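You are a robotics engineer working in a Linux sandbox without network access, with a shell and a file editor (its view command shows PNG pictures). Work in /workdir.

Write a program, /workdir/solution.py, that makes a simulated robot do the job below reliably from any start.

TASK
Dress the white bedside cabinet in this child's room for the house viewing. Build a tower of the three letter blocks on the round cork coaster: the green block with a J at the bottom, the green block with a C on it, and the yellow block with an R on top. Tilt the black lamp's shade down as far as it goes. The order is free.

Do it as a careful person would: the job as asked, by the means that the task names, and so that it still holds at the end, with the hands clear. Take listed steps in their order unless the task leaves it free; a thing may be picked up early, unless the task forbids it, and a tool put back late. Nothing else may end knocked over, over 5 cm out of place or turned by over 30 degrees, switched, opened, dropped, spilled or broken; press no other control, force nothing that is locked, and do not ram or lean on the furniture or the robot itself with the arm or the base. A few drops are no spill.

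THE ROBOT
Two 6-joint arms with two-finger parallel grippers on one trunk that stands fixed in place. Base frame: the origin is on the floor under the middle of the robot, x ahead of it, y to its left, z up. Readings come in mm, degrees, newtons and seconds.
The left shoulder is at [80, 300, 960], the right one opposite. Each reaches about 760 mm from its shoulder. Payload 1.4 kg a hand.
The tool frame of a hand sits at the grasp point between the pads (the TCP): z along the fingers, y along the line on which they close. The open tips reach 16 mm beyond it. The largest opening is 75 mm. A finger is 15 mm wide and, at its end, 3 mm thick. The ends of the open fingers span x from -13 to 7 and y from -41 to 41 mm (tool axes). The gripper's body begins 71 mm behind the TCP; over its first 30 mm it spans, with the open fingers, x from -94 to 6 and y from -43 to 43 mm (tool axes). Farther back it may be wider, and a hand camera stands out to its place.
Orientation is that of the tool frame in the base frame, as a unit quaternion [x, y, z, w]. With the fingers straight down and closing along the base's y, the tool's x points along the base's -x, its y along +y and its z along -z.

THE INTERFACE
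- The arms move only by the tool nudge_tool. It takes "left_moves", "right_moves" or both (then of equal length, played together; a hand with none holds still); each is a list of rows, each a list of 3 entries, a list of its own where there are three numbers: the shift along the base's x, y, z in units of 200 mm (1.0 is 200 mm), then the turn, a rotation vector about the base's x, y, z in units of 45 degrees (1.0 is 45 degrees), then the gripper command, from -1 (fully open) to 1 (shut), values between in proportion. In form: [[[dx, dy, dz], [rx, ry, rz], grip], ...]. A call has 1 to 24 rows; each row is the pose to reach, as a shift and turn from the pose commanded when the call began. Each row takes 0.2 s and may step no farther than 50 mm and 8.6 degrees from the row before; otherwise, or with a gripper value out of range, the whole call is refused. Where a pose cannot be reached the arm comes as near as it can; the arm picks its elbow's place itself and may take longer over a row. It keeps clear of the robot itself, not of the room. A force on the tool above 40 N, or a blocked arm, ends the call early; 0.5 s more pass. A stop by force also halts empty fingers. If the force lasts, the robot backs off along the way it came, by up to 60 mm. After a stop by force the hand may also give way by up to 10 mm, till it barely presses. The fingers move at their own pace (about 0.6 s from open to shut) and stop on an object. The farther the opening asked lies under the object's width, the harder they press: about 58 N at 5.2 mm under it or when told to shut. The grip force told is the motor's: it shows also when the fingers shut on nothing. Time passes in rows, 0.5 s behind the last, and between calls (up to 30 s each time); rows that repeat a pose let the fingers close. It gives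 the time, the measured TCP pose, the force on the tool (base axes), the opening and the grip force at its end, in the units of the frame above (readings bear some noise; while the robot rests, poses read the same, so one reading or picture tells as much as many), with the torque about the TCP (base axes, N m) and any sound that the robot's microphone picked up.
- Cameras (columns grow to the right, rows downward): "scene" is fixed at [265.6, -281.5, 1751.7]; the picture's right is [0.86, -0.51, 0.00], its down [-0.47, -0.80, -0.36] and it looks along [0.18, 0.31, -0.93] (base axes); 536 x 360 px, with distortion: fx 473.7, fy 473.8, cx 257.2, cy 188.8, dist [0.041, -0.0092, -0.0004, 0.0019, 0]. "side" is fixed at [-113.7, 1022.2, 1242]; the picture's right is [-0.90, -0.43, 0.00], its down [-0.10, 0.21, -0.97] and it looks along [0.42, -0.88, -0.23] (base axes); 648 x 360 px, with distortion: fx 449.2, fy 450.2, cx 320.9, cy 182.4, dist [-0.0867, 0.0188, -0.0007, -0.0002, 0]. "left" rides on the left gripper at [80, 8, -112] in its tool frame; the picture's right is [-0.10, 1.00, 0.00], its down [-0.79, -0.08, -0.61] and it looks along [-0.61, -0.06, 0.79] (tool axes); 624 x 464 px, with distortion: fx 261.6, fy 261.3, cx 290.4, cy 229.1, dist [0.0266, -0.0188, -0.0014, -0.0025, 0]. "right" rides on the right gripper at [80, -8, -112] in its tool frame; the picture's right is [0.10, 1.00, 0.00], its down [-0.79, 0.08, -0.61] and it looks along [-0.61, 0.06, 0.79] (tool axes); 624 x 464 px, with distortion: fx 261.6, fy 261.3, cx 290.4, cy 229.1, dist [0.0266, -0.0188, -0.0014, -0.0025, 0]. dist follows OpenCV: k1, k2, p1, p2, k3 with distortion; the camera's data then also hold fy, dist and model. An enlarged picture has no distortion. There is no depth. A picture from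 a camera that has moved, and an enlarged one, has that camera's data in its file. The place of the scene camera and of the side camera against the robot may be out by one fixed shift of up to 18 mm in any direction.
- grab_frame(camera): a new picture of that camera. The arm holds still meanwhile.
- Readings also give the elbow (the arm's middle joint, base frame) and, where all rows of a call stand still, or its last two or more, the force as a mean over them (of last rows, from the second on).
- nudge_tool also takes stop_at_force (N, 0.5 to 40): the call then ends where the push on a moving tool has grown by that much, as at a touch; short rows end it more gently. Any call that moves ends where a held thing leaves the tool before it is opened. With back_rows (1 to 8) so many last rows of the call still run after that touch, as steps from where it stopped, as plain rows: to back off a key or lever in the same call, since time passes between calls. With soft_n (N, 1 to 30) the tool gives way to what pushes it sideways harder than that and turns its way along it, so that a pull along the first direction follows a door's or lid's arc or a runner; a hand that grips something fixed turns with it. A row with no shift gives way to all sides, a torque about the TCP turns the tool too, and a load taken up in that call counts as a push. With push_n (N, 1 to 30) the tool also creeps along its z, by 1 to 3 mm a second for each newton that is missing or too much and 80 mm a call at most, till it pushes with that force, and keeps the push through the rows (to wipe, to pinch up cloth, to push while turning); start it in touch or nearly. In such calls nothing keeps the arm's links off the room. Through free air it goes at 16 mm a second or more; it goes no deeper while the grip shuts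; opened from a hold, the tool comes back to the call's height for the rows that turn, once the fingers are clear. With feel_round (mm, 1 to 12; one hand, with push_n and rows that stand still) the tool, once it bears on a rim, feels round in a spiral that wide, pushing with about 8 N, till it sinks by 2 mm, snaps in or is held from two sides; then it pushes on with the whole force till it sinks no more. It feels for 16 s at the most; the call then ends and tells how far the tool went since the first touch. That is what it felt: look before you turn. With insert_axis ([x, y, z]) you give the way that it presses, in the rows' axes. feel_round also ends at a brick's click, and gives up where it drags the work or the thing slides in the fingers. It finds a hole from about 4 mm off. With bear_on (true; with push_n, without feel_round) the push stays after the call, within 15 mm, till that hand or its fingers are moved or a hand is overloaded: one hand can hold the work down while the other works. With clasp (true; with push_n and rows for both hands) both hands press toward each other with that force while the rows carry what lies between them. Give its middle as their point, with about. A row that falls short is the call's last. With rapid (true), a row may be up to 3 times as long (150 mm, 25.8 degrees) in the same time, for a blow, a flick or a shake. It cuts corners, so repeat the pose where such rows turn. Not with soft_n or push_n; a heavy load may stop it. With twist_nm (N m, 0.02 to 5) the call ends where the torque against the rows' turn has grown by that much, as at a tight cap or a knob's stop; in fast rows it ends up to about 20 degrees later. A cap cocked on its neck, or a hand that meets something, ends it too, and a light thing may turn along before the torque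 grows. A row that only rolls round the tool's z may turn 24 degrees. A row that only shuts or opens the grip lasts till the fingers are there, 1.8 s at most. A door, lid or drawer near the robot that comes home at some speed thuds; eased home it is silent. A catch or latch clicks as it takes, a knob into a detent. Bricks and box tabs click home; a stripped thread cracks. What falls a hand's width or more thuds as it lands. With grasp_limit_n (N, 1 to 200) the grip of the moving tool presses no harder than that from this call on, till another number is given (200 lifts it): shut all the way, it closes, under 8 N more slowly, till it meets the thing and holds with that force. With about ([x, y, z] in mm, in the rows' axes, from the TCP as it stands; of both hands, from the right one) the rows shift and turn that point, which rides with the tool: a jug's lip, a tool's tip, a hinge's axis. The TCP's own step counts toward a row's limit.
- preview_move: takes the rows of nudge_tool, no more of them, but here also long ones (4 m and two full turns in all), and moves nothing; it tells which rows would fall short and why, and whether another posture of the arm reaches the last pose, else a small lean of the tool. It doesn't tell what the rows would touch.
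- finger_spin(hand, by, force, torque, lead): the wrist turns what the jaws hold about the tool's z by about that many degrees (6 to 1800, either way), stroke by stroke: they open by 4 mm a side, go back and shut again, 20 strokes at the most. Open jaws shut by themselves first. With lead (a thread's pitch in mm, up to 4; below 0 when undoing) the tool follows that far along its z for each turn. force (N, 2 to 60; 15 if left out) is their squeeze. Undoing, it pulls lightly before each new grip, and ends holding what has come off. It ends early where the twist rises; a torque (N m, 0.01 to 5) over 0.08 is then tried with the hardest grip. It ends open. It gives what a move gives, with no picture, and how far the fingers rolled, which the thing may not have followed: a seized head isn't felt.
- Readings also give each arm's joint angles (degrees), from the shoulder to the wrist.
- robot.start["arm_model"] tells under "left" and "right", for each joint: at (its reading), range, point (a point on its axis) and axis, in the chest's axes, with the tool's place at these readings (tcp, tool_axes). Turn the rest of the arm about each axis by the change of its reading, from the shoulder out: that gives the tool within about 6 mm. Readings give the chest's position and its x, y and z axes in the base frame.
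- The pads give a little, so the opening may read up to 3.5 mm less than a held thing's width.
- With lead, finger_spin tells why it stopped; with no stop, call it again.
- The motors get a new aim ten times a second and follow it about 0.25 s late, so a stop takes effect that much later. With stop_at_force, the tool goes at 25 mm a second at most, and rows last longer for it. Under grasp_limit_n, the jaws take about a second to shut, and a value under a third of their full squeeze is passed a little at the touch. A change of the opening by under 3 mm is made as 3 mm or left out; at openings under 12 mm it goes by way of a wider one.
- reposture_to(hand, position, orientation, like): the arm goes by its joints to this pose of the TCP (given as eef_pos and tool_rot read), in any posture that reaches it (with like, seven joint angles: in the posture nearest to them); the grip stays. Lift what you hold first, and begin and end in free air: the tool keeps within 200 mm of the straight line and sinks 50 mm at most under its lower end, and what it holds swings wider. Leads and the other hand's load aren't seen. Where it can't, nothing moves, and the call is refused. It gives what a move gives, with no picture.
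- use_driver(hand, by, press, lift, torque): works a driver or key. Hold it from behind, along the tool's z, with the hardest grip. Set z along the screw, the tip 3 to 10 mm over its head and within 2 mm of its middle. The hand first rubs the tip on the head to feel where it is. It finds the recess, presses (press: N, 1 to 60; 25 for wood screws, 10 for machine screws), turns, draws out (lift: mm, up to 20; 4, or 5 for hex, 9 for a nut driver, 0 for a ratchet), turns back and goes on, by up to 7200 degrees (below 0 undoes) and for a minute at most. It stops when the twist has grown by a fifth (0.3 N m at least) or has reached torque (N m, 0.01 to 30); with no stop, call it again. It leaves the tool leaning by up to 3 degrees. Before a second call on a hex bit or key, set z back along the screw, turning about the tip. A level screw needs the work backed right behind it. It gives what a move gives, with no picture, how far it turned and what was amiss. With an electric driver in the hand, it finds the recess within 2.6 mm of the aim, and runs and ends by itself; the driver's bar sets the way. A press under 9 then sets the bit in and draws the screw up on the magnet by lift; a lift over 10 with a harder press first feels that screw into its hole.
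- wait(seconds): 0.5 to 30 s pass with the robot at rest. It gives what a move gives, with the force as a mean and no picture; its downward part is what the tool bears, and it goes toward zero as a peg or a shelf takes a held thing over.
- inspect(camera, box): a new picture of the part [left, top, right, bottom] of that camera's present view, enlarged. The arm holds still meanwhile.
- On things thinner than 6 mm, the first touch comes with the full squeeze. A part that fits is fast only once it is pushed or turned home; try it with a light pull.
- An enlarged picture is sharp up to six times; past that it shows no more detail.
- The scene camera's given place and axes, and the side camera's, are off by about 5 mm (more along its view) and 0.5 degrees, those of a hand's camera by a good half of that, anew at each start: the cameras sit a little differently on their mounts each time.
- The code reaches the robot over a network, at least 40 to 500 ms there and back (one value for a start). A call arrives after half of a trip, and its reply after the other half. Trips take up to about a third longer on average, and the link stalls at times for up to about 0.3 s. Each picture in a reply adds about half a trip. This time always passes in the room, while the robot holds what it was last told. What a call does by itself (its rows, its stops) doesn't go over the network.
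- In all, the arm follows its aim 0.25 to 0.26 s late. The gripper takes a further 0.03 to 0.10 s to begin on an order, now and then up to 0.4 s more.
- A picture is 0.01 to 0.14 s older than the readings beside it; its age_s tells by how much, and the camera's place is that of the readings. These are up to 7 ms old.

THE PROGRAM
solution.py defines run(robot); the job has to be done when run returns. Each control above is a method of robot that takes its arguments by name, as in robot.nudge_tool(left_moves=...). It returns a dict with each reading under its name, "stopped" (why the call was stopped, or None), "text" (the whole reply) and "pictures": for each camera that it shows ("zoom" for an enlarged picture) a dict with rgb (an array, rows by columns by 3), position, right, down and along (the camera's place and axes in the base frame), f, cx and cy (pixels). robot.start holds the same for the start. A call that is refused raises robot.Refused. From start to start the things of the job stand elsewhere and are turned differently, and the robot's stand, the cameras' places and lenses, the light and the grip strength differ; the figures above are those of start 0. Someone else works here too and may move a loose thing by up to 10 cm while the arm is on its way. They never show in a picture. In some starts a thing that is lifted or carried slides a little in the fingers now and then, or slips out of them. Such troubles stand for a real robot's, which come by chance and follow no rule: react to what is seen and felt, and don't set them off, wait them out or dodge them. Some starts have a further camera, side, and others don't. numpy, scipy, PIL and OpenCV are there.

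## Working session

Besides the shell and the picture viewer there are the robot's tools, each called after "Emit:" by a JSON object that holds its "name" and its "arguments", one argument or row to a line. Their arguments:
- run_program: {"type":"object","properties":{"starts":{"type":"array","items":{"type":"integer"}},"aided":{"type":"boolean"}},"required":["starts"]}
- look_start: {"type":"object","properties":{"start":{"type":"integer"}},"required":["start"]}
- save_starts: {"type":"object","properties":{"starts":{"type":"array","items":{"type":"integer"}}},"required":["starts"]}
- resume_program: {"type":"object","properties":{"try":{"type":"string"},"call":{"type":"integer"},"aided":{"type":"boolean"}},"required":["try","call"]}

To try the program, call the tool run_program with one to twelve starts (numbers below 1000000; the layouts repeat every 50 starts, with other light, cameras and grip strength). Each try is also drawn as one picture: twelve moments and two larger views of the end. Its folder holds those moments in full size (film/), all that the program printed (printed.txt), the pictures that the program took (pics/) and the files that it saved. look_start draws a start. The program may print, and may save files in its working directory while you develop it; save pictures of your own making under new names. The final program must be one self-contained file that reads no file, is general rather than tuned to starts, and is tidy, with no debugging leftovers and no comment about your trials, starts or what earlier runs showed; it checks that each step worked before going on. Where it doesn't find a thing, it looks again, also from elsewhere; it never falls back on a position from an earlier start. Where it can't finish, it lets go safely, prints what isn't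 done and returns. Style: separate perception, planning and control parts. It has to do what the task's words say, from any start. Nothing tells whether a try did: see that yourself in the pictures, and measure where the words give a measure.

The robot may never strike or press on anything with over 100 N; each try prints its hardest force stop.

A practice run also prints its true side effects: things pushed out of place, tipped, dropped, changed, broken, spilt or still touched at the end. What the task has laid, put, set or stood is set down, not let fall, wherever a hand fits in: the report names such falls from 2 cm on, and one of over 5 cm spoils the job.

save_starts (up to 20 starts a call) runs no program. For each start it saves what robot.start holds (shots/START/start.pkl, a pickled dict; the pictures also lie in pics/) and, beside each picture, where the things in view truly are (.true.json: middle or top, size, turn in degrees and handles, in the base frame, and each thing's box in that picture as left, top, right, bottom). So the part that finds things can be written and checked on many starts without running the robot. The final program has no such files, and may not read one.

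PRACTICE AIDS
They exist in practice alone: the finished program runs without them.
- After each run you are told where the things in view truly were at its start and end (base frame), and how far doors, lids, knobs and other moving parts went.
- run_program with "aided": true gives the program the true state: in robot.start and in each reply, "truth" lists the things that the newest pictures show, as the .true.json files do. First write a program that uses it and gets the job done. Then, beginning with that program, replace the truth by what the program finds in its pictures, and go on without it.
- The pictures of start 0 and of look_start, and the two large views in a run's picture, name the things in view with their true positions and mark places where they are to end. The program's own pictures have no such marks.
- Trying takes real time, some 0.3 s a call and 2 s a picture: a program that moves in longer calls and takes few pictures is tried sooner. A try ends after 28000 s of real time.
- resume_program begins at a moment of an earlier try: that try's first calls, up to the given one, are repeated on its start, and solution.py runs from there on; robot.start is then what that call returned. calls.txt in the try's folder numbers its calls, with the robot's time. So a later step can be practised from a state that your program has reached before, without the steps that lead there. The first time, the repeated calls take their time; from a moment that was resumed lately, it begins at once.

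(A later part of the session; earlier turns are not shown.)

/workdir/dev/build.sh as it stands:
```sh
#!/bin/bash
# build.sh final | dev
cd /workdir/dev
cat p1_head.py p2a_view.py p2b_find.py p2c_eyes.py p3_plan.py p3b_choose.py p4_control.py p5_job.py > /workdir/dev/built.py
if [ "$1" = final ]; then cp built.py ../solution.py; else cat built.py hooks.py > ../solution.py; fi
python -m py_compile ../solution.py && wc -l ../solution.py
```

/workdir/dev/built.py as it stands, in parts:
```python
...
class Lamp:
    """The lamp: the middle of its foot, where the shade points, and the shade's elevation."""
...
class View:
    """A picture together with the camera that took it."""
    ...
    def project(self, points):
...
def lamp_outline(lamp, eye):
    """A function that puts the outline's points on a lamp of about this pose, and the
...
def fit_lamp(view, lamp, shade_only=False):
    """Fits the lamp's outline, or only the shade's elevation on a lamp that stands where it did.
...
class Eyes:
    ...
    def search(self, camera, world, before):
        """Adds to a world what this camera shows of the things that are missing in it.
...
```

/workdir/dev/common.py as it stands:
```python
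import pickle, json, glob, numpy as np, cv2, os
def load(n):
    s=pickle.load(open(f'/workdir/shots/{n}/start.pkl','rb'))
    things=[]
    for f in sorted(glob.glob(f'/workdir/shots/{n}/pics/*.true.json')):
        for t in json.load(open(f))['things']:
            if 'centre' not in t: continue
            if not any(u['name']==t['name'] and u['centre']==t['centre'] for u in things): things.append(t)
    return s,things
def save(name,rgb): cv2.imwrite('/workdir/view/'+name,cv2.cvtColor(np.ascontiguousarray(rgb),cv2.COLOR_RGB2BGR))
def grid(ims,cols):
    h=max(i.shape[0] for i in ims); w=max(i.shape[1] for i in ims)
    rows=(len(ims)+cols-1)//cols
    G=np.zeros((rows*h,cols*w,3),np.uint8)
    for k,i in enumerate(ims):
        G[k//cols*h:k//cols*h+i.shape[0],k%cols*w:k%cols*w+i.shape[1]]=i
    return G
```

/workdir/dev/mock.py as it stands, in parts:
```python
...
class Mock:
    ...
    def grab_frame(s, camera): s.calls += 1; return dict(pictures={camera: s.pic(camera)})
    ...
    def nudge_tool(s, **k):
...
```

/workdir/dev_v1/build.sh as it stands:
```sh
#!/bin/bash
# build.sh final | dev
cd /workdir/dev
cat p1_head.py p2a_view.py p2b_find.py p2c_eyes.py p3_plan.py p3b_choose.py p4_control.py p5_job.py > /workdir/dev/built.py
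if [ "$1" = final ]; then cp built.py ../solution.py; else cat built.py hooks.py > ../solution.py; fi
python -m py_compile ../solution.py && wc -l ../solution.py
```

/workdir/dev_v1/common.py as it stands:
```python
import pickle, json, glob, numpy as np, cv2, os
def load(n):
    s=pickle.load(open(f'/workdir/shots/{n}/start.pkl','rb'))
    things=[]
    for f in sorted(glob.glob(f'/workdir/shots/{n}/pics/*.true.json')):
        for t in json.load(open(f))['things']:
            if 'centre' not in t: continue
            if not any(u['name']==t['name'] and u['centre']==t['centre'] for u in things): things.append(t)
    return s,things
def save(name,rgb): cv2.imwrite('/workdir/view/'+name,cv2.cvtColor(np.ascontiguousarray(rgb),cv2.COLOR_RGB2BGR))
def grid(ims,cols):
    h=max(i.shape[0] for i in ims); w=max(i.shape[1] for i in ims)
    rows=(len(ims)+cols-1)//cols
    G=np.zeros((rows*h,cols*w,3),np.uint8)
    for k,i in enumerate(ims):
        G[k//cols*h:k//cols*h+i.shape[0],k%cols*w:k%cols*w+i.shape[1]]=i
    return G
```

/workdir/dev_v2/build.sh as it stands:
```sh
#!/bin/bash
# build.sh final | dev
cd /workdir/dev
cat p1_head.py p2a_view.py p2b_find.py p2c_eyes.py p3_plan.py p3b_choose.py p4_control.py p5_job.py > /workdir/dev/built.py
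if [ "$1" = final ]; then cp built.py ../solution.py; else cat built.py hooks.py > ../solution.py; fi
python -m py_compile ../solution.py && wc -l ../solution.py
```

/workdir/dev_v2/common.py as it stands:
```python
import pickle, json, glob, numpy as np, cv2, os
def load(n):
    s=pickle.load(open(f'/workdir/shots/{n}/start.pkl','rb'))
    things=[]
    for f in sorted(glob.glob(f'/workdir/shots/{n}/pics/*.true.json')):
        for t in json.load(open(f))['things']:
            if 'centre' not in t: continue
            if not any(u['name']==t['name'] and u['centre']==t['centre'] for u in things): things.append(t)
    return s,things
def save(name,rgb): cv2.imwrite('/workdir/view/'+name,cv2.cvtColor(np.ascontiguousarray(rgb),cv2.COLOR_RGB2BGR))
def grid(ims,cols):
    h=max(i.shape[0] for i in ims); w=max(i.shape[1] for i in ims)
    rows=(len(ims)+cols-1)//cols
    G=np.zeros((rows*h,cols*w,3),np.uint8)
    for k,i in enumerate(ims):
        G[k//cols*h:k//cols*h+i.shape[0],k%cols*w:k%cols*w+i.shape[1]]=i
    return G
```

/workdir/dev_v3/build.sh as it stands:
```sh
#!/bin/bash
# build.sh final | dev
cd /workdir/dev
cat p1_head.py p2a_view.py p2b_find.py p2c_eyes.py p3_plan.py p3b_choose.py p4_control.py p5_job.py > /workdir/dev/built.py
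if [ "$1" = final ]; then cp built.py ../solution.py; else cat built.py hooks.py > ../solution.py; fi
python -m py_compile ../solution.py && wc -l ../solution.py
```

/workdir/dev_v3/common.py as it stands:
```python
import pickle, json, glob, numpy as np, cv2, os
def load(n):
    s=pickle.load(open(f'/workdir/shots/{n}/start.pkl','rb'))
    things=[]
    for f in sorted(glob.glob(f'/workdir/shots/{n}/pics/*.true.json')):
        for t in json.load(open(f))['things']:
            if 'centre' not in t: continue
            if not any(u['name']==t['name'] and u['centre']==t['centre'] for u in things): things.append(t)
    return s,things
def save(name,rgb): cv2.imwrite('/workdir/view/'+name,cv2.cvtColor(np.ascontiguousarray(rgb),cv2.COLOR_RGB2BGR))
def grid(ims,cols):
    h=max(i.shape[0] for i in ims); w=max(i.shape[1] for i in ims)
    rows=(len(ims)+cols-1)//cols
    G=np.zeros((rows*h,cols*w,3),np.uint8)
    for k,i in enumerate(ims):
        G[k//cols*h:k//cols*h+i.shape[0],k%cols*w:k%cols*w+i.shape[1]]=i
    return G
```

Emit:
{"name": "run_program", "arguments": {
  "starts": [102,1216,3336,4405,5523,6612,7741,8829,9908,12319,23448,34533]
}}

```text
start 102: the program ran to its end; ended at 198 s after 166 calls; force stops 0; side effects: none; picture: runs/020_start102/film.png
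truly, at the start (base frame, mm): letter block middle [472.0, 119.0, 737.0], turned -99.0 degrees; coaster top [575.0, 58.0, 726.0], turned 34.0 degrees; letter block middle [616.0, 205.0, 737.0], turned -52.0 degrees; letter block middle [409.0, -46.0, 737.0], turned -170.0 degrees; lamp shade middle [547.0, -50.0, 1045.0], turned to 33.0 degrees (shut -30.0, open 35.0); desk lamp middle [560.0, -145.0, 871.0], turned -82.0 degrees; lamp switch middle [559.0, -141.0, 1037.0], turned to 90.0 degrees (shut 0.0, open 90.0); coaster middle [575.0, 58.0, 723.0], turned 34.0 degrees
truly, at the end (base frame, mm): letter block middle [575.0, 57.0, 743.0], turned -130.0 degrees; coaster top [575.0, 58.0, 726.0], turned 34.0 degrees; letter block middle [577.0, 53.0, 777.0], turned -130.0 degrees; letter block middle [577.0, 56.0, 811.0], turned -130.0 degrees; lamp shade middle [547.0, -52.0, 984.0], turned to -30.0 degrees (shut -30.0, open 35.0); desk lamp middle [560.0, -145.0, 871.0], turned -82.0 degrees; coaster middle [575.0, 58.0, 723.0], turned 34.0 degrees; lamp switch middle [554.0, -101.0, 1063.0], turned to 90.0 degrees (shut 0.0, open 90.0)
truly, parts that move: lamp shade turns from -30 (shut) to 35 (open) degrees: 33 at the start, -30 to 33 on the way, -30 at the end; lamp switch turns from 0 (shut) to 90 (open) degrees: 90 at the start, 90 to 90 on the way, 90 at the end; cabinet left door turns from 0 (shut) to 105 (open) degrees: 0 at the start, 0 to 0 on the way, 0 at the end; tide pools book cover turns from 0 (shut) to 180 (open) degrees: -0 at the start, -0 to -0 on the way, -0 at the end; cabinet right door turns from 0 (shut) to 105 (open) degrees: 0 at the start, 0 to 0 on the way, 0 at the end
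The tower stands and the shade is down.

start 1216: the program ran to its end; ended at 258 s after 180 calls; force stops 0; side effects: none; picture: runs/020_start1216/film.png
truly, at the start (base frame, mm): letter block middle [543.0, 207.0, 737.0], turned 87.0 degrees; coaster top [590.0, 65.0, 726.0], turned 27.0 degrees; letter block middle [723.0, 96.0, 737.0], turned -30.0 degrees; letter block middle [572.0, -59.0, 737.0], turned -55.0 degrees; lamp shade middle [597.0, -100.0, 1045.0], turned to 33.0 degrees (shut -30.0, open 35.0); desk lamp middle [610.0, -195.0, 871.0], turned -82.0 degrees; lamp switch middle [609.0, -191.0, 1037.0], turned to 90.0 degrees (shut 0.0, open 90.0); coaster middle [590.0, 65.0, 723.0], turned 27.0 degrees
truly, at the end (base frame, mm): letter block middle [591.0, 64.0, 743.0], turned 66.0 degrees; coaster top [590.0, 65.0, 726.0], turned 27.0 degrees; letter block middle [588.0, 65.0, 777.0], turned -24.0 degrees; letter block middle [589.0, 65.0, 811.0], turned -24.0 degrees; lamp shade middle [597.0, -102.0, 984.0], turned to -30.0 degrees (shut -30.0, open 35.0); coaster middle [590.0, 65.0, 723.0], turned 27.0 degrees; desk lamp middle [610.0, -195.0, 871.0], turned -82.0 degrees; lamp switch middle [604.0, -151.0, 1063.0], turned to 90.0 degrees (shut 0.0, open 90.0)
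truly, parts that move: lamp shade turns from -30 (shut) to 35 (open) degrees: 33 at the start, -30 to 33 on the way, -30 at the end; lamp switch turns from 0 (shut) to 90 (open) degrees: 90 at the start, 90 to 90 on the way, 90 at the end; cabinet left door turns from 0 (shut) to 105 (open) degrees: 0 at the start, 0 to 0 on the way, 0 at the end; tide pools book cover turns from 0 (shut) to 180 (open) degrees: -0 at the start, -0 to -0 on the way, -0 at the end; cabinet right door turns from 0 (shut) to 105 (open) degrees: 0 at the start, 0 to 0 on the way, 0 at the end
Looking again: J is not where it was.
The tower stands and the shade is down.

start 3336: the program ran to its end; ended at 193 s after 136 calls; force stops 0; side effects: none; picture: runs/020_start3336/film.png
truly, at the start (base frame, mm): letter block middle [571.0, 148.0, 737.0], turned -19.0 degrees; coaster top [499.0, 19.0, 726.0], turned 120.0 degrees; letter block middle [712.0, 71.0, 737.0], turned 111.0 degrees; letter block middle [448.0, -90.0, 737.0], turned 39.0 degrees; lamp shade middle [597.0, -150.0, 1045.0], turned to 33.0 degrees (shut -30.0, open 35.0); desk lamp middle [610.0, -245.0, 871.0], turned -82.0 degrees; lamp switch middle [609.0, -241.0, 1037.0], turned to 90.0 degrees (shut 0.0, open 90.0); coaster middle [499.0, 19.0, 723.0], turned 120.0 degrees
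truly, at the end (base frame, mm): letter block middle [497.0, 18.0, 743.0], turned -34.0 degrees; coaster top [499.0, 19.0, 726.0], turned 120.0 degrees; letter block middle [498.0, 18.0, 777.0], turned 56.0 degrees; letter block middle [499.0, 18.0, 811.0], turned 56.0 degrees; lamp shade middle [597.0, -152.0, 984.0], turned to -30.0 degrees (shut -30.0, open 35.0); lamp switch middle [604.0, -201.0, 1063.0], turned to 90.0 degrees (shut 0.0, open 90.0); desk lamp middle [610.0, -245.0, 871.0], turned -82.0 degrees; coaster middle [499.0, 19.0, 723.0], turned 120.0 degrees
truly, parts that move: lamp shade turns from -30 (shut) to 35 (open) degrees: 33 at the start, -30 to 33 on the way, -30 at the end; lamp switch turns from 0 (shut) to 90 (open) degrees: 90 at the start, 90 to 90 on the way, 90 at the end; cabinet left door turns from 0 (shut) to 105 (open) degrees: 0 at the start, 0 to 0 on the way, 0 at the end; tide pools book cover turns from 0 (shut) to 180 (open) degrees: -0 at the start, -0 to -0 on the way, -0 at the end; cabinet right door turns from 0 (shut) to 105 (open) degrees: 0 at the start, 0 to 0 on the way, 0 at the end
The tower stands and the shade is down.

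start 4405: the program ran to its end; ended at 187 s after 136 calls; force stops 0; side effects: none; picture: runs/020_start4405/film.png
truly, at the start (base frame, mm): letter block middle [411.0, 184.0, 737.0], turned -129.0 degrees; coaster top [436.0, 44.0, 726.0], turned 63.0 degrees; letter block middle [618.0, 173.0, 737.0], turned -131.0 degrees; letter block middle [415.0, -67.0, 737.0], turned -99.0 degrees; lamp shade middle [547.0, -100.0, 1045.0], turned to 33.0 degrees (shut -30.0, open 35.0); desk lamp middle [560.0, -195.0, 871.0], turned -82.0 degrees; lamp switch middle [559.0, -191.0, 1037.0], turned to 90.0 degrees (shut 0.0, open 90.0); coaster middle [436.0, 44.0, 723.0], turned 63.0 degrees
truly, at the end (base frame, mm): letter block middle [437.0, 42.0, 743.0], turned -125.0 degrees; coaster top [436.0, 44.0, 726.0], turned 63.0 degrees; letter block middle [437.0, 42.0, 777.0], turned -125.0 degrees; letter block middle [439.0, 41.0, 811.0], turned -125.0 degrees; lamp shade middle [548.0, -102.0, 984.0], turned to -30.0 degrees (shut -30.0, open 35.0); coaster middle [436.0, 44.0, 723.0], turned 63.0 degrees; desk lamp middle [560.0, -195.0, 871.0], turned -82.0 degrees; lamp switch middle [555.0, -151.0, 1063.0], turned to 90.0 degrees (shut 0.0, open 90.0)
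truly, parts that move: lamp shade turns from -30 (shut) to 35 (open) degrees: 33 at the start, -30 to 33 on the way, -30 at the end; lamp switch turns from 0 (shut) to 90 (open) degrees: 90 at the start, 90 to 90 on the way, 90 at the end; cabinet left door turns from 0 (shut) to 105 (open) degrees: 0 at the start, 0 to 0 on the way, 0 at the end; tide pools book cover turns from 0 (shut) to 180 (open) degrees: -0 at the start, -0 to -0 on the way, -0 at the end; cabinet right door turns from 0 (shut) to 105 (open) degrees: 0 at the start, 0 to 0 on the way, 0 at the end
The tower stands and the shade is down.

start 5523: the program ran to its end; ended at 207 s after 184 calls; force stops 0; side effects: none; picture: runs/020_start5523/film.png
truly, at the start (base frame, mm): letter block middle [518.0, 133.0, 737.0], turned -89.0 degrees; coaster top [562.0, 26.0, 726.0], turned -43.0 degrees; letter block middle [651.0, 156.0, 737.0], turned 19.0 degrees; letter block middle [409.0, -56.0, 737.0], turned -163.0 degrees; lamp shade middle [547.0, -50.0, 1045.0], turned to 33.0 degrees (shut -30.0, open 35.0); desk lamp middle [560.0, -145.0, 871.0], turned -82.0 degrees; lamp switch middle [559.0, -141.0, 1037.0], turned to 90.0 degrees (shut 0.0, open 90.0); coaster middle [562.0, 26.0, 723.0], turned -43.0 degrees
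truly, at the end (base frame, mm): letter block middle [565.0, 22.0, 743.0], turned -130.0 degrees; coaster top [562.0, 26.0, 726.0], turned -43.0 degrees; letter block middle [566.0, 22.0, 777.0], turned -45.0 degrees; letter block middle [566.0, 23.0, 811.0], turned -135.0 degrees; lamp shade middle [547.0, -52.0, 984.0], turned to -30.0 degrees (shut -30.0, open 35.0); desk lamp middle [560.0, -145.0, 871.0], turned -82.0 degrees; coaster middle [562.0, 26.0, 723.0], turned -43.0 degrees; lamp switch middle [554.0, -101.0, 1063.0], turned to 90.0 degrees (shut 0.0, open 90.0)
truly, parts that move: lamp shade turns from -30 (shut) to 35 (open) degrees: 33 at the start, -30 to 33 on the way, -30 at the end; lamp switch turns from 0 (shut) to 90 (open) degrees: 90 at the start, 90 to 90 on the way, 90 at the end; cabinet left door turns from 0 (shut) to 105 (open) degrees: 0 at the start, 0 to 0 on the way, 0 at the end; cabinet right door turns from 0 (shut) to 105 (open) degrees: 0 at the start, 0 to 0 on the way, 0 at the end
The tower stands and the shade is down.

start 6612: the program ran to its end; ended at 203 s after 162 calls; force stops 0; side effects: none; picture: runs/020_start6612/film.png
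truly, at the start (base frame, mm): letter block middle [612.0, 183.0, 737.0], turned -106.0 degrees; coaster top [620.0, 31.0, 726.0], turned 99.0 degrees; letter block middle [710.0, 132.0, 737.0], turned -150.0 degrees; letter block middle [463.0, -60.0, 737.0], turned 170.0 degrees; lamp shade middle [597.0, -100.0, 1045.0], turned to 33.0 degrees (shut -30.0, open 35.0); desk lamp middle [610.0, -195.0, 871.0], turned -82.0 degrees; lamp switch middle [609.0, -191.0, 1037.0], turned to 90.0 degrees (shut 0.0, open 90.0); coaster middle [620.0, 31.0, 723.0], turned 99.0 degrees
truly, at the end (base frame, mm): letter block middle [620.0, 29.0, 743.0], turned -114.0 degrees; coaster top [620.0, 31.0, 726.0], turned 99.0 degrees; letter block middle [620.0, 27.0, 777.0], turned 157.0 degrees; letter block middle [621.0, 27.0, 811.0], turned 157.0 degrees; lamp shade middle [597.0, -102.0, 984.0], turned to -30.0 degrees (shut -30.0, open 35.0); desk lamp middle [610.0, -195.0, 871.0], turned -82.0 degrees; lamp switch middle [604.0, -151.0, 1063.0], turned to 90.0 degrees (shut 0.0, open 90.0); coaster middle [620.0, 31.0, 723.0], turned 99.0 degrees
truly, parts that move: lamp shade turns from -30 (shut) to 35 (open) degrees: 33 at the start, -30 to 33 on the way, -30 at the end; lamp switch turns from 0 (shut) to 90 (open) degrees: 90 at the start, 90 to 90 on the way, 90 at the end; cabinet left door turns from 0 (shut) to 105 (open) degrees: 0 at the start, 0 to 0 on the way, 0 at the end; cabinet right door turns from 0 (shut) to 105 (open) degrees: 0 at the start, 0 to 0 on the way, 0 at the end
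Looking again: J is not where it was.
The tower stands and the shade is down.

start 7741: the program ran to its end; ended at 181 s after 134 calls; force stops 0; side effects: none; picture: runs/020_start7741/film.png
truly, at the start (base frame, mm): letter block middle [397.0, 133.0, 737.0], turned -151.0 degrees; coaster top [515.0, 59.0, 726.0], turned 109.0 degrees; letter block middle [578.0, 196.0, 737.0], turned -123.0 degrees; letter block middle [383.0, -55.0, 737.0], turned -150.0 degrees; lamp shade middle [497.0, -100.0, 1045.0], turned to 33.0 degrees (shut -30.0, open 35.0); desk lamp middle [510.0, -195.0, 871.0], turned -82.0 degrees; lamp switch middle [509.0, -191.0, 1037.0], turned to 90.0 degrees (shut 0.0, open 90.0); coaster middle [515.0, 59.0, 723.0], turned 109.0 degrees
truly, at the end (base frame, mm): letter block middle [515.0, 58.0, 743.0], turned -116.0 degrees; coaster top [515.0, 59.0, 726.0], turned 109.0 degrees; letter block middle [514.0, 58.0, 777.0], turned -116.0 degrees; letter block middle [515.0, 59.0, 811.0], turned -115.0 degrees; lamp shade middle [497.0, -100.0, 988.0], turned to -26.2 degrees (shut -30.0, open 35.0); desk lamp middle [510.0, -195.0, 871.0], turned -82.0 degrees; lamp switch middle [505.0, -154.0, 1063.0], turned to 90.0 degrees (shut 0.0, open 90.0); coaster middle [515.0, 59.0, 723.0], turned 109.0 degrees
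truly, parts that move: lamp shade turns from -30 (shut) to 35 (open) degrees: 33 at the start, -26.2 to 33 on the way, -26.2 at the end; lamp switch turns from 0 (shut) to 90 (open) degrees: 90 at the start, 90 to 90 on the way, 90 at the end; cabinet left door turns from 0 (shut) to 105 (open) degrees: 0 at the start, 0 to 0 on the way, 0 at the end; tide pools book cover turns from 0 (shut) to 180 (open) degrees: -0 at the start, -0 to -0 on the way, -0 at the end; cabinet right door turns from 0 (shut) to 105 (open) degrees: 0 at the start, 0 to 0 on the way, 0 at the end
The tower stands and the shade is down.

start 8829: the program ran to its end; ended at 166 s after 139 calls; force stops 0; side effects: none; picture: runs/020_start8829/film.png
truly, at the start (base frame, mm): letter block middle [485.0, 206.0, 737.0], turned -171.0 degrees; coaster top [571.0, 23.0, 726.0], turned 46.0 degrees; letter block middle [619.0, 214.0, 737.0], turned 153.0 degrees; letter block middle [464.0, -36.0, 737.0], turned -32.0 degrees; lamp shade middle [547.0, -100.0, 1045.0], turned to 33.0 degrees (shut -30.0, open 35.0); desk lamp middle [560.0, -195.0, 871.0], turned -82.0 degrees; lamp switch middle [559.0, -191.0, 1037.0], turned to 90.0 degrees (shut 0.0, open 90.0); coaster middle [571.0, 23.0, 723.0], turned 46.0 degrees
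truly, at the end (base frame, mm): letter block middle [571.0, 21.0, 743.0], turned 145.0 degrees; coaster top [571.0, 23.0, 726.0], turned 46.0 degrees; letter block middle [569.0, 22.0, 777.0], turned 146.0 degrees; letter block middle [570.0, 21.0, 811.0], turned -33.0 degrees; lamp shade middle [547.0, -102.0, 984.0], turned to -30.0 degrees (shut -30.0, open 35.0); desk lamp middle [560.0, -195.0, 871.0], turned -82.0 degrees; lamp switch middle [554.0, -151.0, 1063.0], turned to 90.0 degrees (shut 0.0, open 90.0); coaster middle [571.0, 23.0, 723.0], turned 46.0 degrees
truly, parts that move: lamp shade turns from -30 (shut) to 35 (open) degrees: 33 at the start, -30 to 33 on the way, -30 at the end; lamp switch turns from 0 (shut) to 90 (open) degrees: 90 at the start, 90 to 90 on the way, 90 at the end; cabinet left door turns from 0 (shut) to 105 (open) degrees: 0 at the start, 0 to 0 on the way, 0 at the end; tide pools book cover turns from 0 (shut) to 180 (open) degrees: -0 at the start, -0 to -0 on the way, -0 at the end; cabinet right door turns from 0 (shut) to 105 (open) degrees: 0 at the start, 0 to 0 on the way, 0 at the end
The tower stands and the shade is down.

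start 9908: the program ran to its end; ended at 164 s after 134 calls; force stops 0; side effects: none; picture: runs/020_start9908/film.png
truly, at the start (base frame, mm): letter block middle [478.0, 224.0, 737.0], turned 4.0 degrees; coaster top [500.0, 60.0, 726.0], turned -90.0 degrees; letter block middle [585.0, 81.0, 737.0], turned 163.0 degrees; letter block middle [474.0, -40.0, 737.0], turned -167.0 degrees; lamp shade middle [547.0, -100.0, 1045.0], turned to 33.0 degrees (shut -30.0, open 35.0); desk lamp middle [560.0, -195.0, 871.0], turned -82.0 degrees; lamp switch middle [559.0, -191.0, 1037.0], turned to 90.0 degrees (shut 0.0, open 90.0); coaster middle [500.0, 60.0, 723.0], turned -90.0 degrees
truly, at the end (base frame, mm): letter block middle [500.0, 60.0, 743.0], turned -30.0 degrees; coaster top [500.0, 60.0, 726.0], turned -90.0 degrees; letter block middle [500.0, 59.0, 777.0], turned 150.0 degrees; letter block middle [501.0, 60.0, 811.0], turned 150.0 degrees; lamp shade middle [548.0, -102.0, 984.0], turned to -30.0 degrees (shut -30.0, open 35.0); coaster middle [500.0, 60.0, 723.0], turned -90.0 degrees; desk lamp middle [559.0, -195.0, 871.0], turned -83.0 degrees; lamp switch middle [554.0, -151.0, 1063.0], turned to 90.0 degrees (shut 0.0, open 90.0)
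truly, parts that move: lamp shade turns from -30 (shut) to 35 (open) degrees: 33 at the start, -30 to 33 on the way, -30 at the end; lamp switch turns from 0 (shut) to 90 (open) degrees: 90 at the start, 90 to 90 on the way, 90 at the end; cabinet left door turns from 0 (shut) to 105 (open) degrees: 0 at the start, 0 to 0 on the way, 0 at the end; cabinet right door turns from 0 (shut) to 105 (open) degrees: 0 at the start, 0 to 0 on the way, 0 at the end
The tower stands and the shade is down.

start 12319: the program ran to its end; ended at 219 s after 175 calls; force stops 0; side effects: none; picture: runs/020_start12319/film.png
truly, at the start (base frame, mm): letter block middle [499.0, 172.0, 737.0], turned 142.0 degrees; coaster top [561.0, -5.0, 726.0], turned 128.0 degrees; letter block middle [663.0, 46.0, 737.0], turned 86.0 degrees; letter block middle [420.0, -140.0, 737.0], turned 110.0 degrees; lamp shade middle [547.0, -150.0, 1045.0], turned to 33.0 degrees (shut -30.0, open 35.0); desk lamp middle [560.0, -245.0, 871.0], turned -82.0 degrees; lamp switch middle [559.0, -241.0, 1037.0], turned to 90.0 degrees (shut 0.0, open 90.0); coaster middle [561.0, -5.0, 723.0], turned 128.0 degrees
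truly, at the end (base frame, mm): letter block middle [560.0, -7.0, 743.0], turned 150.0 degrees; coaster top [561.0, -5.0, 726.0], turned 128.0 degrees; letter block middle [561.0, -8.0, 777.0], turned 60.0 degrees; letter block middle [561.0, -7.0, 811.0], turned 151.0 degrees; lamp shade middle [547.0, -152.0, 984.0], turned to -30.0 degrees (shut -30.0, open 35.0); lamp switch middle [554.0, -201.0, 1063.0], turned to 90.0 degrees (shut 0.0, open 90.0); desk lamp middle [560.0, -245.0, 871.0], turned -82.0 degrees; coaster middle [561.0, -5.0, 723.0], turned 128.0 degrees
truly, parts that move: lamp shade turns from -30 (shut) to 35 (open) degrees: 33 at the start, -30 to 33 on the way, -30 at the end; lamp switch turns from 0 (shut) to 90 (open) degrees: 90 at the start, 90 to 90 on the way, 90 at the end; cabinet left door turns from 0 (shut) to 105 (open) degrees: 0 at the start, 0 to 0 on the way, 0 at the end; tide pools book cover turns from 0 (shut) to 180 (open) degrees: -0 at the start, -0 to -0 on the way, -0 at the end; cabinet right door turns from 0 (shut) to 105 (open) degrees: 0 at the start, 0 to 0 on the way, 0 at the end
Looking again: J is not where it was.
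The tower stands and the shade is down.

start 23448: the program ran to its end; ended at 174 s after 153 calls; force stops 0; side effects: none; picture: runs/020_start23448/film.png
truly, at the start (base frame, mm): letter block middle [388.0, 41.0, 737.0], turned 59.0 degrees; coaster top [561.0, -9.0, 726.0], turned -106.0 degrees; letter block middle [591.0, 140.0, 737.0], turned 76.0 degrees; letter block middle [390.0, -121.0, 737.0], turned -119.0 degrees; lamp shade middle [547.0, -150.0, 1045.0], turned to 33.0 degrees (shut -30.0, open 35.0); desk lamp middle [560.0, -245.0, 871.0], turned -82.0 degrees; lamp switch middle [559.0, -241.0, 1037.0], turned to 90.0 degrees (shut 0.0, open 90.0); coaster middle [561.0, -9.0, 723.0], turned -106.0 degrees
truly, at the end (base frame, mm): letter block middle [562.0, -9.0, 743.0], turned 60.0 degrees; coaster top [561.0, -9.0, 726.0], turned -106.0 degrees; letter block middle [560.0, -9.0, 777.0], turned 61.0 degrees; letter block middle [560.0, -8.0, 811.0], turned -118.0 degrees; lamp shade middle [547.0, -152.0, 984.0], turned to -30.0 degrees (shut -30.0, open 35.0); lamp switch middle [554.0, -201.0, 1063.0], turned to 90.0 degrees (shut 0.0, open 90.0); desk lamp middle [560.0, -245.0, 871.0], turned -82.0 degrees; coaster middle [561.0, -9.0, 723.0], turned -106.0 degrees
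truly, parts that move: lamp shade turns from -30 (shut) to 35 (open) degrees: 33 at the start, -30 to 33 on the way, -30 at the end; lamp switch turns from 0 (shut) to 90 (open) degrees: 90 at the start, 90 to 90 on the way, 90 at the end; cabinet left door turns from 0 (shut) to 105 (open) degrees: 0 at the start, 0 to 0 on the way, 0 at the end; tide pools book cover turns from 0 (shut) to 180 (open) degrees: -0 at the start, -0 to -0 on the way, -0 at the end; cabinet right door turns from 0 (shut) to 105 (open) degrees: 0 at the start, 0 to 0 on the way, 0 at the end
Looking again: the shade cannot be reached.
The tower stands and the shade is down.

start 34533: the program ran to its end; ended at 208 s after 143 calls; force stops 0; side effects: none; picture: runs/020_start34533/film.png
truly, at the start (base frame, mm): letter block middle [510.0, 191.0, 737.0], turned 134.0 degrees; coaster top [566.0, 70.0, 726.0], turned -136.0 degrees; letter block middle [680.0, 155.0, 737.0], turned -55.0 degrees; letter block middle [405.0, -37.0, 737.0], turned 56.0 degrees; lamp shade middle [547.0, -100.0, 1045.0], turned to 33.0 degrees (shut -30.0, open 35.0); desk lamp middle [560.0, -195.0, 871.0], turned -82.0 degrees; lamp switch middle [559.0, -191.0, 1037.0], turned to 90.0 degrees (shut 0.0, open 90.0); coaster middle [566.0, 70.0, 723.0], turned -136.0 degrees
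truly, at the end (base frame, mm): letter block middle [567.0, 69.0, 743.0], turned 154.0 degrees; coaster top [566.0, 70.0, 726.0], turned -136.0 degrees; letter block middle [566.0, 68.0, 777.0], turned -25.0 degrees; letter block middle [568.0, 68.0, 811.0], turned 65.0 degrees; lamp shade middle [547.0, -102.0, 984.0], turned to -30.0 degrees (shut -30.0, open 35.0); desk lamp middle [560.0, -195.0, 871.0], turned -82.0 degrees; lamp switch middle [554.0, -151.0, 1063.0], turned to 90.0 degrees (shut 0.0, open 90.0); coaster middle [566.0, 70.0, 723.0], turned -136.0 degrees
truly, parts that move: lamp shade turns from -30 (shut) to 35 (open) degrees: 33 at the start, -30 to 33 on the way, -30 at the end; lamp switch turns from 0 (shut) to 90 (open) degrees: 90 at the start, 90 to 90 on the way, 90 at the end; cabinet left door turns from 0 (shut) to 105 (open) degrees: 0 at the start, 0 to 0 on the way, 0 at the end; tide pools book cover turns from 0 (shut) to 180 (open) degrees: -0 at the start, -0 to -0 on the way, -0 at the end; cabinet right door turns from 0 (shut) to 105 (open) degrees: 0 at the start, 0 to 0 on the way, 0 at the end
The tower stands and the shade is down.
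```

```bash
cd /workdir/dev; cp ../solution.py /workdir/final_run020.py
./build.sh dev; tail -32 ../runs/020_start7741/calls.txt | cut -c1-110
```

```text
1851 ../solution.py
103 144.3 s nudge_tool
104 145.6 s nudge_tool
105 147.9 s nudge_tool
106 149.2 s nudge_tool
107 149.3 s inspect
108 154.4 s nudge_tool
109 154.6 s inspect
110 157.6 s nudge_tool
111 157.8 s inspect
112 160.6 s nudge_tool
113 160.8 s inspect
114 162.0 s nudge_tool
115 162.2 s inspect
116 163.4 s nudge_tool
117 163.5 s inspect
118 164.7 s nudge_tool
119 164.9 s inspect
120 166.1 s nudge_tool
121 166.3 s inspect
122 167.9 s nudge_tool
123 169.5 s nudge_tool
124 170.8 s nudge_tool
125 171.0 s inspect
126 176.2 s nudge_tool
127 177.5 s nudge_tool
128 177.6 s grab_frame
129 177.9 s inspect
130 178.1 s inspect
131 179.2 s inspect
132 179.6 s inspect
133 180.1 s inspect
134 180.4 s inspect
```

Emit:
{"name": "run_program", "arguments": {
  "starts": [7741,23448],
  "aided": true
}}

```text
start 7741: the program ran to its end; ended at 216 s after 167 calls; force stops 0; side effects: none; picture: runs/021_start7741/film.png
truly, at the start (base frame, mm): letter block middle [397.0, 133.0, 737.0], turned -151.0 degrees; coaster top [515.0, 59.0, 726.0], turned 109.0 degrees; letter block middle [578.0, 196.0, 737.0], turned -123.0 degrees; letter block middle [383.0, -55.0, 737.0], turned -150.0 degrees; lamp shade middle [497.0, -100.0, 1045.0], turned to 33.0 degrees (shut -30.0, open 35.0); desk lamp middle [510.0, -195.0, 871.0], turned -82.0 degrees; lamp switch middle [509.0, -191.0, 1037.0], turned to 90.0 degrees (shut 0.0, open 90.0); coaster middle [515.0, 59.0, 723.0], turned 109.0 degrees
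truly, at the end (base frame, mm): letter block middle [517.0, 57.0, 743.0], turned -116.0 degrees; coaster top [515.0, 59.0, 726.0], turned 109.0 degrees; letter block middle [517.0, 56.0, 777.0], turned -116.0 degrees; letter block middle [517.0, 55.0, 811.0], turned -115.0 degrees; lamp shade middle [497.0, -102.0, 984.0], turned to -30.0 degrees (shut -30.0, open 35.0); desk lamp middle [510.0, -195.0, 871.0], turned -82.0 degrees; lamp switch middle [504.0, -151.0, 1063.0], turned to 90.0 degrees (shut 0.0, open 90.0); coaster middle [515.0, 59.0, 723.0], turned 109.0 degrees
truly, parts that move: lamp shade turns from -30 (shut) to 35 (open) degrees: 33 at the start, -30 to 33 on the way, -30 at the end; lamp switch turns from 0 (shut) to 90 (open) degrees: 90 at the start, 90 to 90 on the way, 90 at the end; cabinet left door turns from 0 (shut) to 105 (open) degrees: 0 at the start, 0 to 0 on the way, 0 at the end; tide pools book cover turns from 0 (shut) to 180 (open) degrees: -0 at the start, -0 to -0 on the way, -0 at the end; cabinet right door turns from 0 (shut) to 105 (open) degrees: 0 at the start, 0 to 0 on the way, 0 at the end
The tower stands and the shade is down.

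start 23448: the program ran to its end; ended at 182 s after 159 calls; force stops 0; side effects: none; picture: runs/021_start23448/film.png
truly, at the start (base frame, mm): letter block middle [388.0, 41.0, 737.0], turned 59.0 degrees; coaster top [561.0, -9.0, 726.0], turned -106.0 degrees; letter block middle [591.0, 140.0, 737.0], turned 76.0 degrees; letter block middle [390.0, -121.0, 737.0], turned -119.0 degrees; lamp shade middle [547.0, -150.0, 1045.0], turned to 33.0 degrees (shut -30.0, open 35.0); desk lamp middle [560.0, -245.0, 871.0], turned -82.0 degrees; lamp switch middle [559.0, -241.0, 1037.0], turned to 90.0 degrees (shut 0.0, open 90.0); coaster middle [561.0, -9.0, 723.0], turned -106.0 degrees
truly, at the end (base frame, mm): letter block middle [562.0, -9.0, 743.0], turned 60.0 degrees; coaster top [561.0, -9.0, 726.0], turned -106.0 degrees; letter block middle [562.0, -10.0, 777.0], turned 61.0 degrees; letter block middle [561.0, -11.0, 811.0], turned -118.0 degrees; lamp shade middle [547.0, -152.0, 984.0], turned to -30.0 degrees (shut -30.0, open 35.0); lamp switch middle [554.0, -201.0, 1063.0], turned to 90.0 degrees (shut 0.0, open 90.0); desk lamp middle [560.0, -245.0, 871.0], turned -82.0 degrees; coaster middle [561.0, -9.0, 723.0], turned -106.0 degrees
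truly, parts that move: lamp shade turns from -30 (shut) to 35 (open) degrees: 33 at the start, -30 to 33 on the way, -30 at the end; lamp switch turns from 0 (shut) to 90 (open) degrees: 90 at the start, 90 to 90 on the way, 90 at the end; cabinet left door turns from 0 (shut) to 105 (open) degrees: 0 at the start, 0 to 0 on the way, 0 at the end; tide pools book cover turns from 0 (shut) to 180 (open) degrees: -0 at the start, -0 to -0 on the way, -0 at the end; cabinet right door turns from 0 (shut) to 105 (open) degrees: 0 at the start, 0 to 0 on the way, 0 at the end
Looking again: J is not where it was.
The tower stands and the shade is down.
```

```bash
cd /workdir/runs/020_start7741; ls; ls pics | tail -48 | tr '\n' ' '; ls pics/*.json | tail -12 | head -1 | xargs cat | tr -d ' \n' | cut -c1-600; echo; grep "lamp L\|lamp N" ../021_start7741/out.txt | cut -c1-150
```

```text
calls.txt
film
film.png
pics
printed.txt
solution.py
091_zoom.json 091_zoom.png 094_zoom.json 094_zoom.png 098_zoom.json 098_zoom.png 103_zoom.json 103_zoom.png 108_zoom.json 108_zoom.png 114_zoom.json 114_zoom.png 116_zoom.json 116_zoom.png 121_zoom.json 121_zoom.png 129_zoom.json 129_zoom.png 132_zoom.json 132_zoom.png 134_zoom.json 134_zoom.png 136_zoom.json 136_zoom.png 138_zoom.json 138_zoom.png 141_zoom.json 141_zoom.png 143_zoom.json 143_zoom.png 145_zoom.json 145_zoom.png 149_zoom.json 149_zoom.png 153_scene.json 153_scene.png 154_zoom.json 154_zoom.png 155_zoom.json 155_zoom.png 156_zoom.json 156_zoom.png 157_zoom.json 157_zoom.png 158_zoom.json 158_zoom.png 159_zoom.json 159_zoom.png {"position":[380.0,-81.7,1817.0],"right":[0.9928,0.1201,0.0],"down":[0.1198,-0.9901,-0.0731],"along":[-0.0088,0.0725,-0.9973],"f":1126.6,"cx":130.5,"cy":40.3,"age_s":0.021}

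[  8     8s]      lamp Lamp([ 512.5 -179.5  749.2] az 99.6 el 8.9) F [3.2 0.6 1.1] (33.00)
[135   183s]      lamp Lamp([ 512.7 -179.3  749.2] az 100.1 el 8.5) F [-9.6  5.1 -5.4] (33.00)
[137   188s]      lamp Lamp([ 512.7 -179.3  749.2] az 100.1 el -10.6) F [ 4.6 -2.   3.8] (11.60)
[139   191s]      lamp Lamp([ 512.7 -179.3  749.2] az 100.1 el -37.0) F [ 2.5 -1.3  2.7] (-8.30)
[141   194s]      lamp Lamp([ 512.7 -179.3  749.2] az 100.1 el -47.1) F [0.1 0.1 3.2] (-17.60)
[143   195s]      lamp Lamp([ 512.7 -179.3  749.2] az 100.1 el -53.8) F [-0.4  0.4  2.9] (-24.20)
[145   197s]      lamp Lamp([ 512.7 -179.3  749.2] az 100.1 el -54.6) F [1.1 1.3 2.7] (-24.90)
[147   198s]      lamp Lamp([ 512.7 -179.3  749.2] az 100.1 el -56.0) F [-0.9  2.4  2.1] (-26.30)
[149   199s]      lamp Lamp([ 512.7 -179.3  749.2] az 100.1 el -57.6) F [-2.5  2.4  1.4] (-27.80)
[151   201s]      lamp Lamp([ 512.7 -179.3  749.2] az 100.1 el -59.2) F [-0.5  2.   3.4] (-29.70)
[153   202s]      lamp Lamp([ 512.7 -179.3  749.2] az 100.1 el -59.4) F [-1.2  3.8  4.1] (-30.00)
[155   204s]      lamp Lamp([ 512.7 -179.3  749.2] az 100.1 el -59.4) F [-2.8  3.9  4.3] (-30.00)
[158   207s]      lamp Lamp([ 512.8 -179.5  749.2] az 99.6 el -59.5) F [ 2.4 -0.6 -2.4] (-30.00)
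[164   213s]      lamp Lamp([ 512.9 -179.5  749.2] az 99.8 el -59.4) F [-0.7 -0.7  1.8] (-30.00)
```

```bash
cd /workdir/dev; cat > lampseq.py <<'E'
import sys, json, glob, numpy as np, cv2, built as B
from common import save, grid
from dataclasses import replace
d='/workdir/runs/'+sys.argv[1]+'/pics/'
def view(n):
    p=json.load(open(d+f'{n:03d}_zoom.json')); p['rgb']=cv2.imread(d+f'{n:03d}_zoom.png')[...,::-1]; return B.View(p)
lamp=B.Lamp(np.array([512.7,-179.3,749.2]),100.,8.)
ims=[]
for i,(n,g) in enumerate(zip([129,132,134,136,138,141,143,145,149],[8,-15,-35,-48,-53,-55,-56,-56,-56])):
    v=view(n); l,q=B.fit_lamp(v,replace(lamp,elevation=g),shade_only=0<i<8)
    if i==0: lamp=l
    print(n,np.round(l.foot,1),round(l.azimuth,1),round(l.elevation,1),round(q,2))
    im=v.rgb.astype(np.uint8).copy()
    for p in v.project(B.lamp_outline(l,v.position)[0](l)): cv2.circle(im,tuple(np.rint(p).astype(int)),1,(255,0,0),-1)
    ims.append(im)
save('z.png',grid(ims[2:8],3))
E
python lampseq.py 020_start7741
```

```text
129 [ 512.5 -179.1  749.2] 99.7 9.2 0.84
132 [ 512.5 -179.1  749.2] 99.7 -5.3 0.82
134 [ 512.5 -179.1  749.2] 99.7 -30.3 0.61
136 [ 512.5 -179.1  749.2] 99.7 -50.3 0.7
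138 [ 512.5 -179.1  749.2] 99.7 -53.0 0.68
141 [ 512.5 -179.1  749.2] 99.7 -55.5 0.68
143 [ 512.5 -179.1  749.2] 99.7 -55.6 0.7
145 [ 512.5 -179.1  749.2] 99.7 -55.6 0.67
149 [ 513.  -179.7  749.2] 99.3 -55.6 0.7
```

View /workdir/view/z.png

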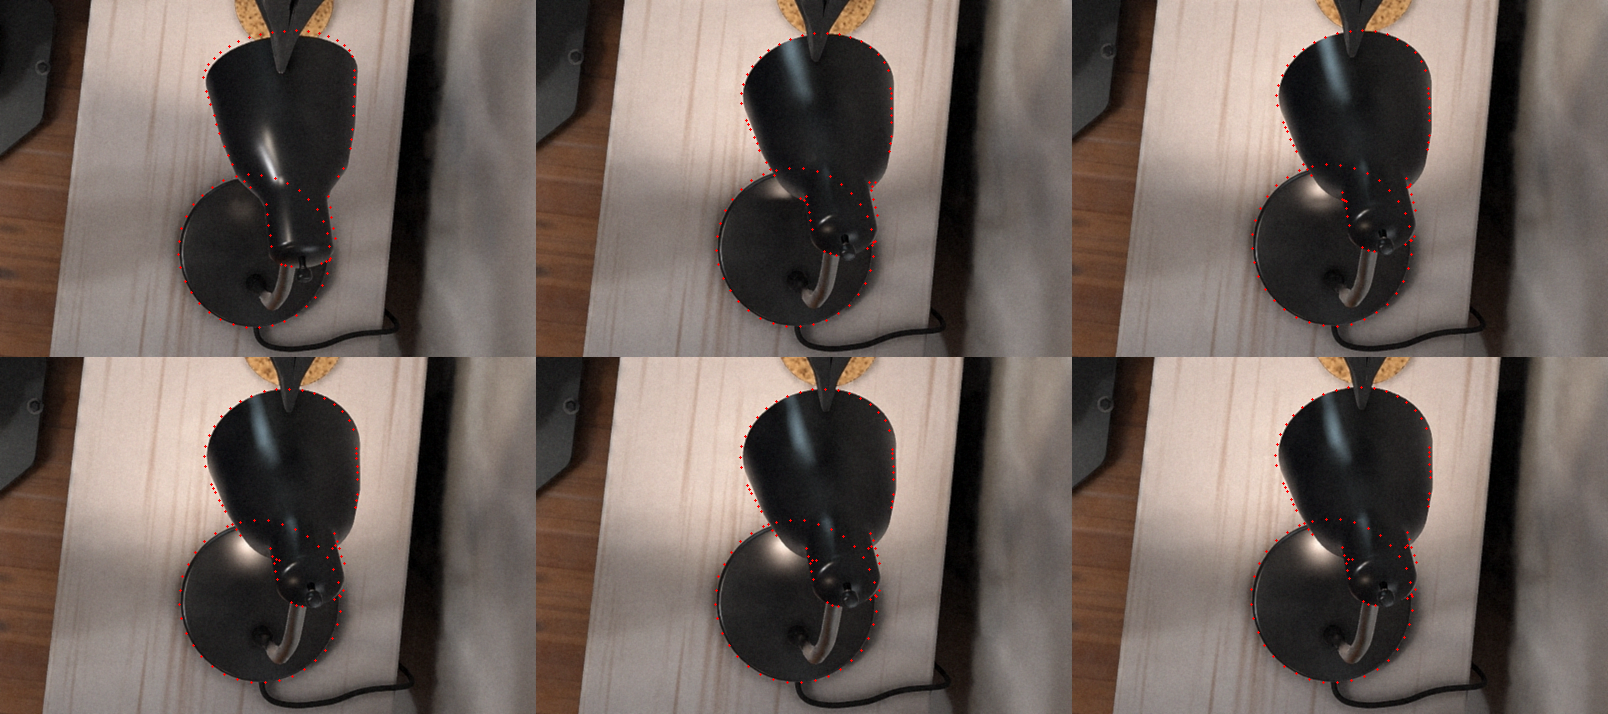

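```bash
cd /workdir/dev; cat > lampstat.py <<'E'
import sys,glob,re,numpy as np
ends=[]
for d in sorted(sum((glob.glob(f'/workdir/runs/{a}_*') for a in sys.argv[1:]),[])):
    L=open(d+'/out.txt').read().split('TILT_SHADE')[-1].split('SURVEY')[0].split('\n'); row=[]
    for l in L:
        m=re.search(r'lamp (?:Lamp.* el ([-\d.]+)\)|None) F \[([^\]]*)\] \(([-\d.]+)\)',l)
        if m: row.append((float(m.group(1) or 'nan'),np.array(m.group(2).split(),float),float(m.group(3))))
    ends.append(row[-1][0])
    print(d.split('_start')[-1].rjust(5),'%.1f'%row[-1][0],'|',' '.join(f'{t:.1f}/{np.linalg.norm(f):.0f}' for e,f,t in row[:-1] if t<-19).replace('-','').replace('30.0','S'))
print(np.mean(ends),np.std(ends))
E
python lampstat.py 017 018 019
```

```text
   34 -55.3 | 22.3/5 25.3/3 26.8/4 28.5/4 S/5 S/5 S/13
   38 -55.0 | 24.2/5 25.3/4 26.8/4 28.2/4 29.8/3 S/9 S/8
   46 -58.0 | 21.7/4 23.1/4 24.2/4 26.3/5 28.3/4 S/5 S/3 S/8
   62 -56.8 | 23.1/4 25.4/3 26.9/5 29.8/4 S/4 S/6
   63 -56.0 | 19.3/4 24.8/3 25.7/4 26.6/4 27.8/5 29.4/9 S/8 S/7 S/7
   65 -57.7 | 23.8/5 25.3/4 27.4/4 S/9 S/7 S/10
   66 -57.6 | 19.2/4 22.4/3 23.4/3 24.9/5 26.8/3 29.3/4 S/4 S/5 S/8
   70 -57.2 | 21.1/3 24.1/4 25.6/4 27.3/4 29.5/7 S/4 S/8 S/7
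   86 -58.0 | 21.5/4 22.8/4 25.1/4 26.3/3 28.4/3 S/4 S/5 S/9
   90 -57.2 | 19.7/5 22.8/4 24.2/4 25.4/3 28.1/4 S/4 S/7 S/6
   30 -56.1 | 19.2/4 23.1/5 24.7/4 26.2/5 28.6/5 S/6 S/11 S/9
   31 -58.1 | 20.8/3 22.4/4 23.8/4 26.6/3 29.0/4 S/5 S/9 S/4
   32 -57.1 | 23.1/4 25.4/4 27.5/6 S/6 S/5 S/6
   35 -57.8 | 20.7/3 24.7/6 26.4/3 27.0/4 28.7/3 S/5 S/6 S/8
   37 -57.5 | 21.1/4 22.1/4 23.7/4 25.3/5 27.2/4 29.3/4 S/4 S/8
   41 -56.6 | 20.9/4 22.2/3 24.1/5 26.0/3 28.0/4 29.7/4 S/6 S/9
   42 -57.8 | 19.8/4 22.0/5 24.1/3 25.8/4 29.3/3 S/8 S/7 S/8
   43 -57.5 | 21.3/5 22.3/4 24.7/4 25.4/5 26.8/4 29.0/4 S/5 S/9 S/8
   44 -58.1 | 20.8/4 22.4/4 23.7/4 25.7/4 26.7/5 28.4/5 S/4 S/6 S/9
   45 -56.1 | 23.0/3 24.4/4 26.3/4 27.5/5 29.5/4 S/5 S/6 S/6
   47 -54.9 | 21.7/3 25.1/4 26.5/4 28.4/4 S/5 S/6 S/7
   48 -59.3 | 22.1/4 24.0/2 25.7/3 27.8/5 S/4 S/8 S/10 S/10 S/9 S/10
   49 -57.3 | 19.6/3 23.9/3 24.7/3 26.4/3 28.1/4 29.6/3 S/5 S/8
   50 -58.1 | 25.6/3 26.8/4 28.1/5 S/8 S/7 S/6
   51 -58.0 | 21.0/4 22.8/4 24.7/4 26.2/4 27.7/4 S/3 S/7 S/8
   53 -59.7 | 20.4/5 22.9/5 24.0/4 26.1/4 28.3/3 29.1/4 S/5 S/7 S/8
   54 -57.1 | 21.1/4 23.4/4 24.2/3 24.9/4 26.8/3 29.2/6 S/6 S/7 S/5
   57 -58.9 | 21.1/4 23.1/3 23.8/4 26.9/4 28.2/5 29.1/4 S/5 S/10 S/9
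   73 -59.5 | 22.7/3 23.6/4 25.0/5 26.6/3 29.3/6 S/5 S/6 S/7
   77 -58.2 | 21.5/3 23.1/4 24.0/4 26.0/3 28.1/4 S/3 S/4 S/7
   78 -54.5 | 26.9/5 26.9/4 27.8/5 29.3/4 S/5 S/5 S/7
   83 -57.1 | 22.2/3 23.7/6 26.3/4 28.5/3 S/4 S/6 S/8
   89 -57.5 | 21.0/5 21.9/4 23.2/3 24.4/4 26.1/4 28.6/4 29.9/5 S/6 S/7
   96 -57.5 | 23.0/3 25.5/3 27.3/3 28.9/4 S/4 S/6 S/7
-57.32647058823529 1.2197658462685301
```

```bash
cd /workdir; cat > solution.py <<'E'
import numpy as np
def run(robot):
    print('F', robot.start['left_contact_force'], robot.start['left_eef_pos'])
    way = np.array([0.05, -0.70, -0.71])
    for k in range(6):
        r = robot.nudge_tool(left_moves=[[(way * s / 200).tolist(), [0, 0, 0], 1] for s in (2, 4)])
        p = robot.grab_frame(camera='scene')
        print(k, r['left_contact_force'], r['left_eef_pos'], [(t['now'] if 'now' in t else t['centre']) for t in p['truth'] if t['name'] in ('lamp shade', 'desk lamp')])
    robot.nudge_tool(left_moves=[[(-way * s / 200).tolist(), [0, 0, 0], 1] for s in (10, 20, 30, 40, 50, 60)])
E
```

```text
(no output)
```

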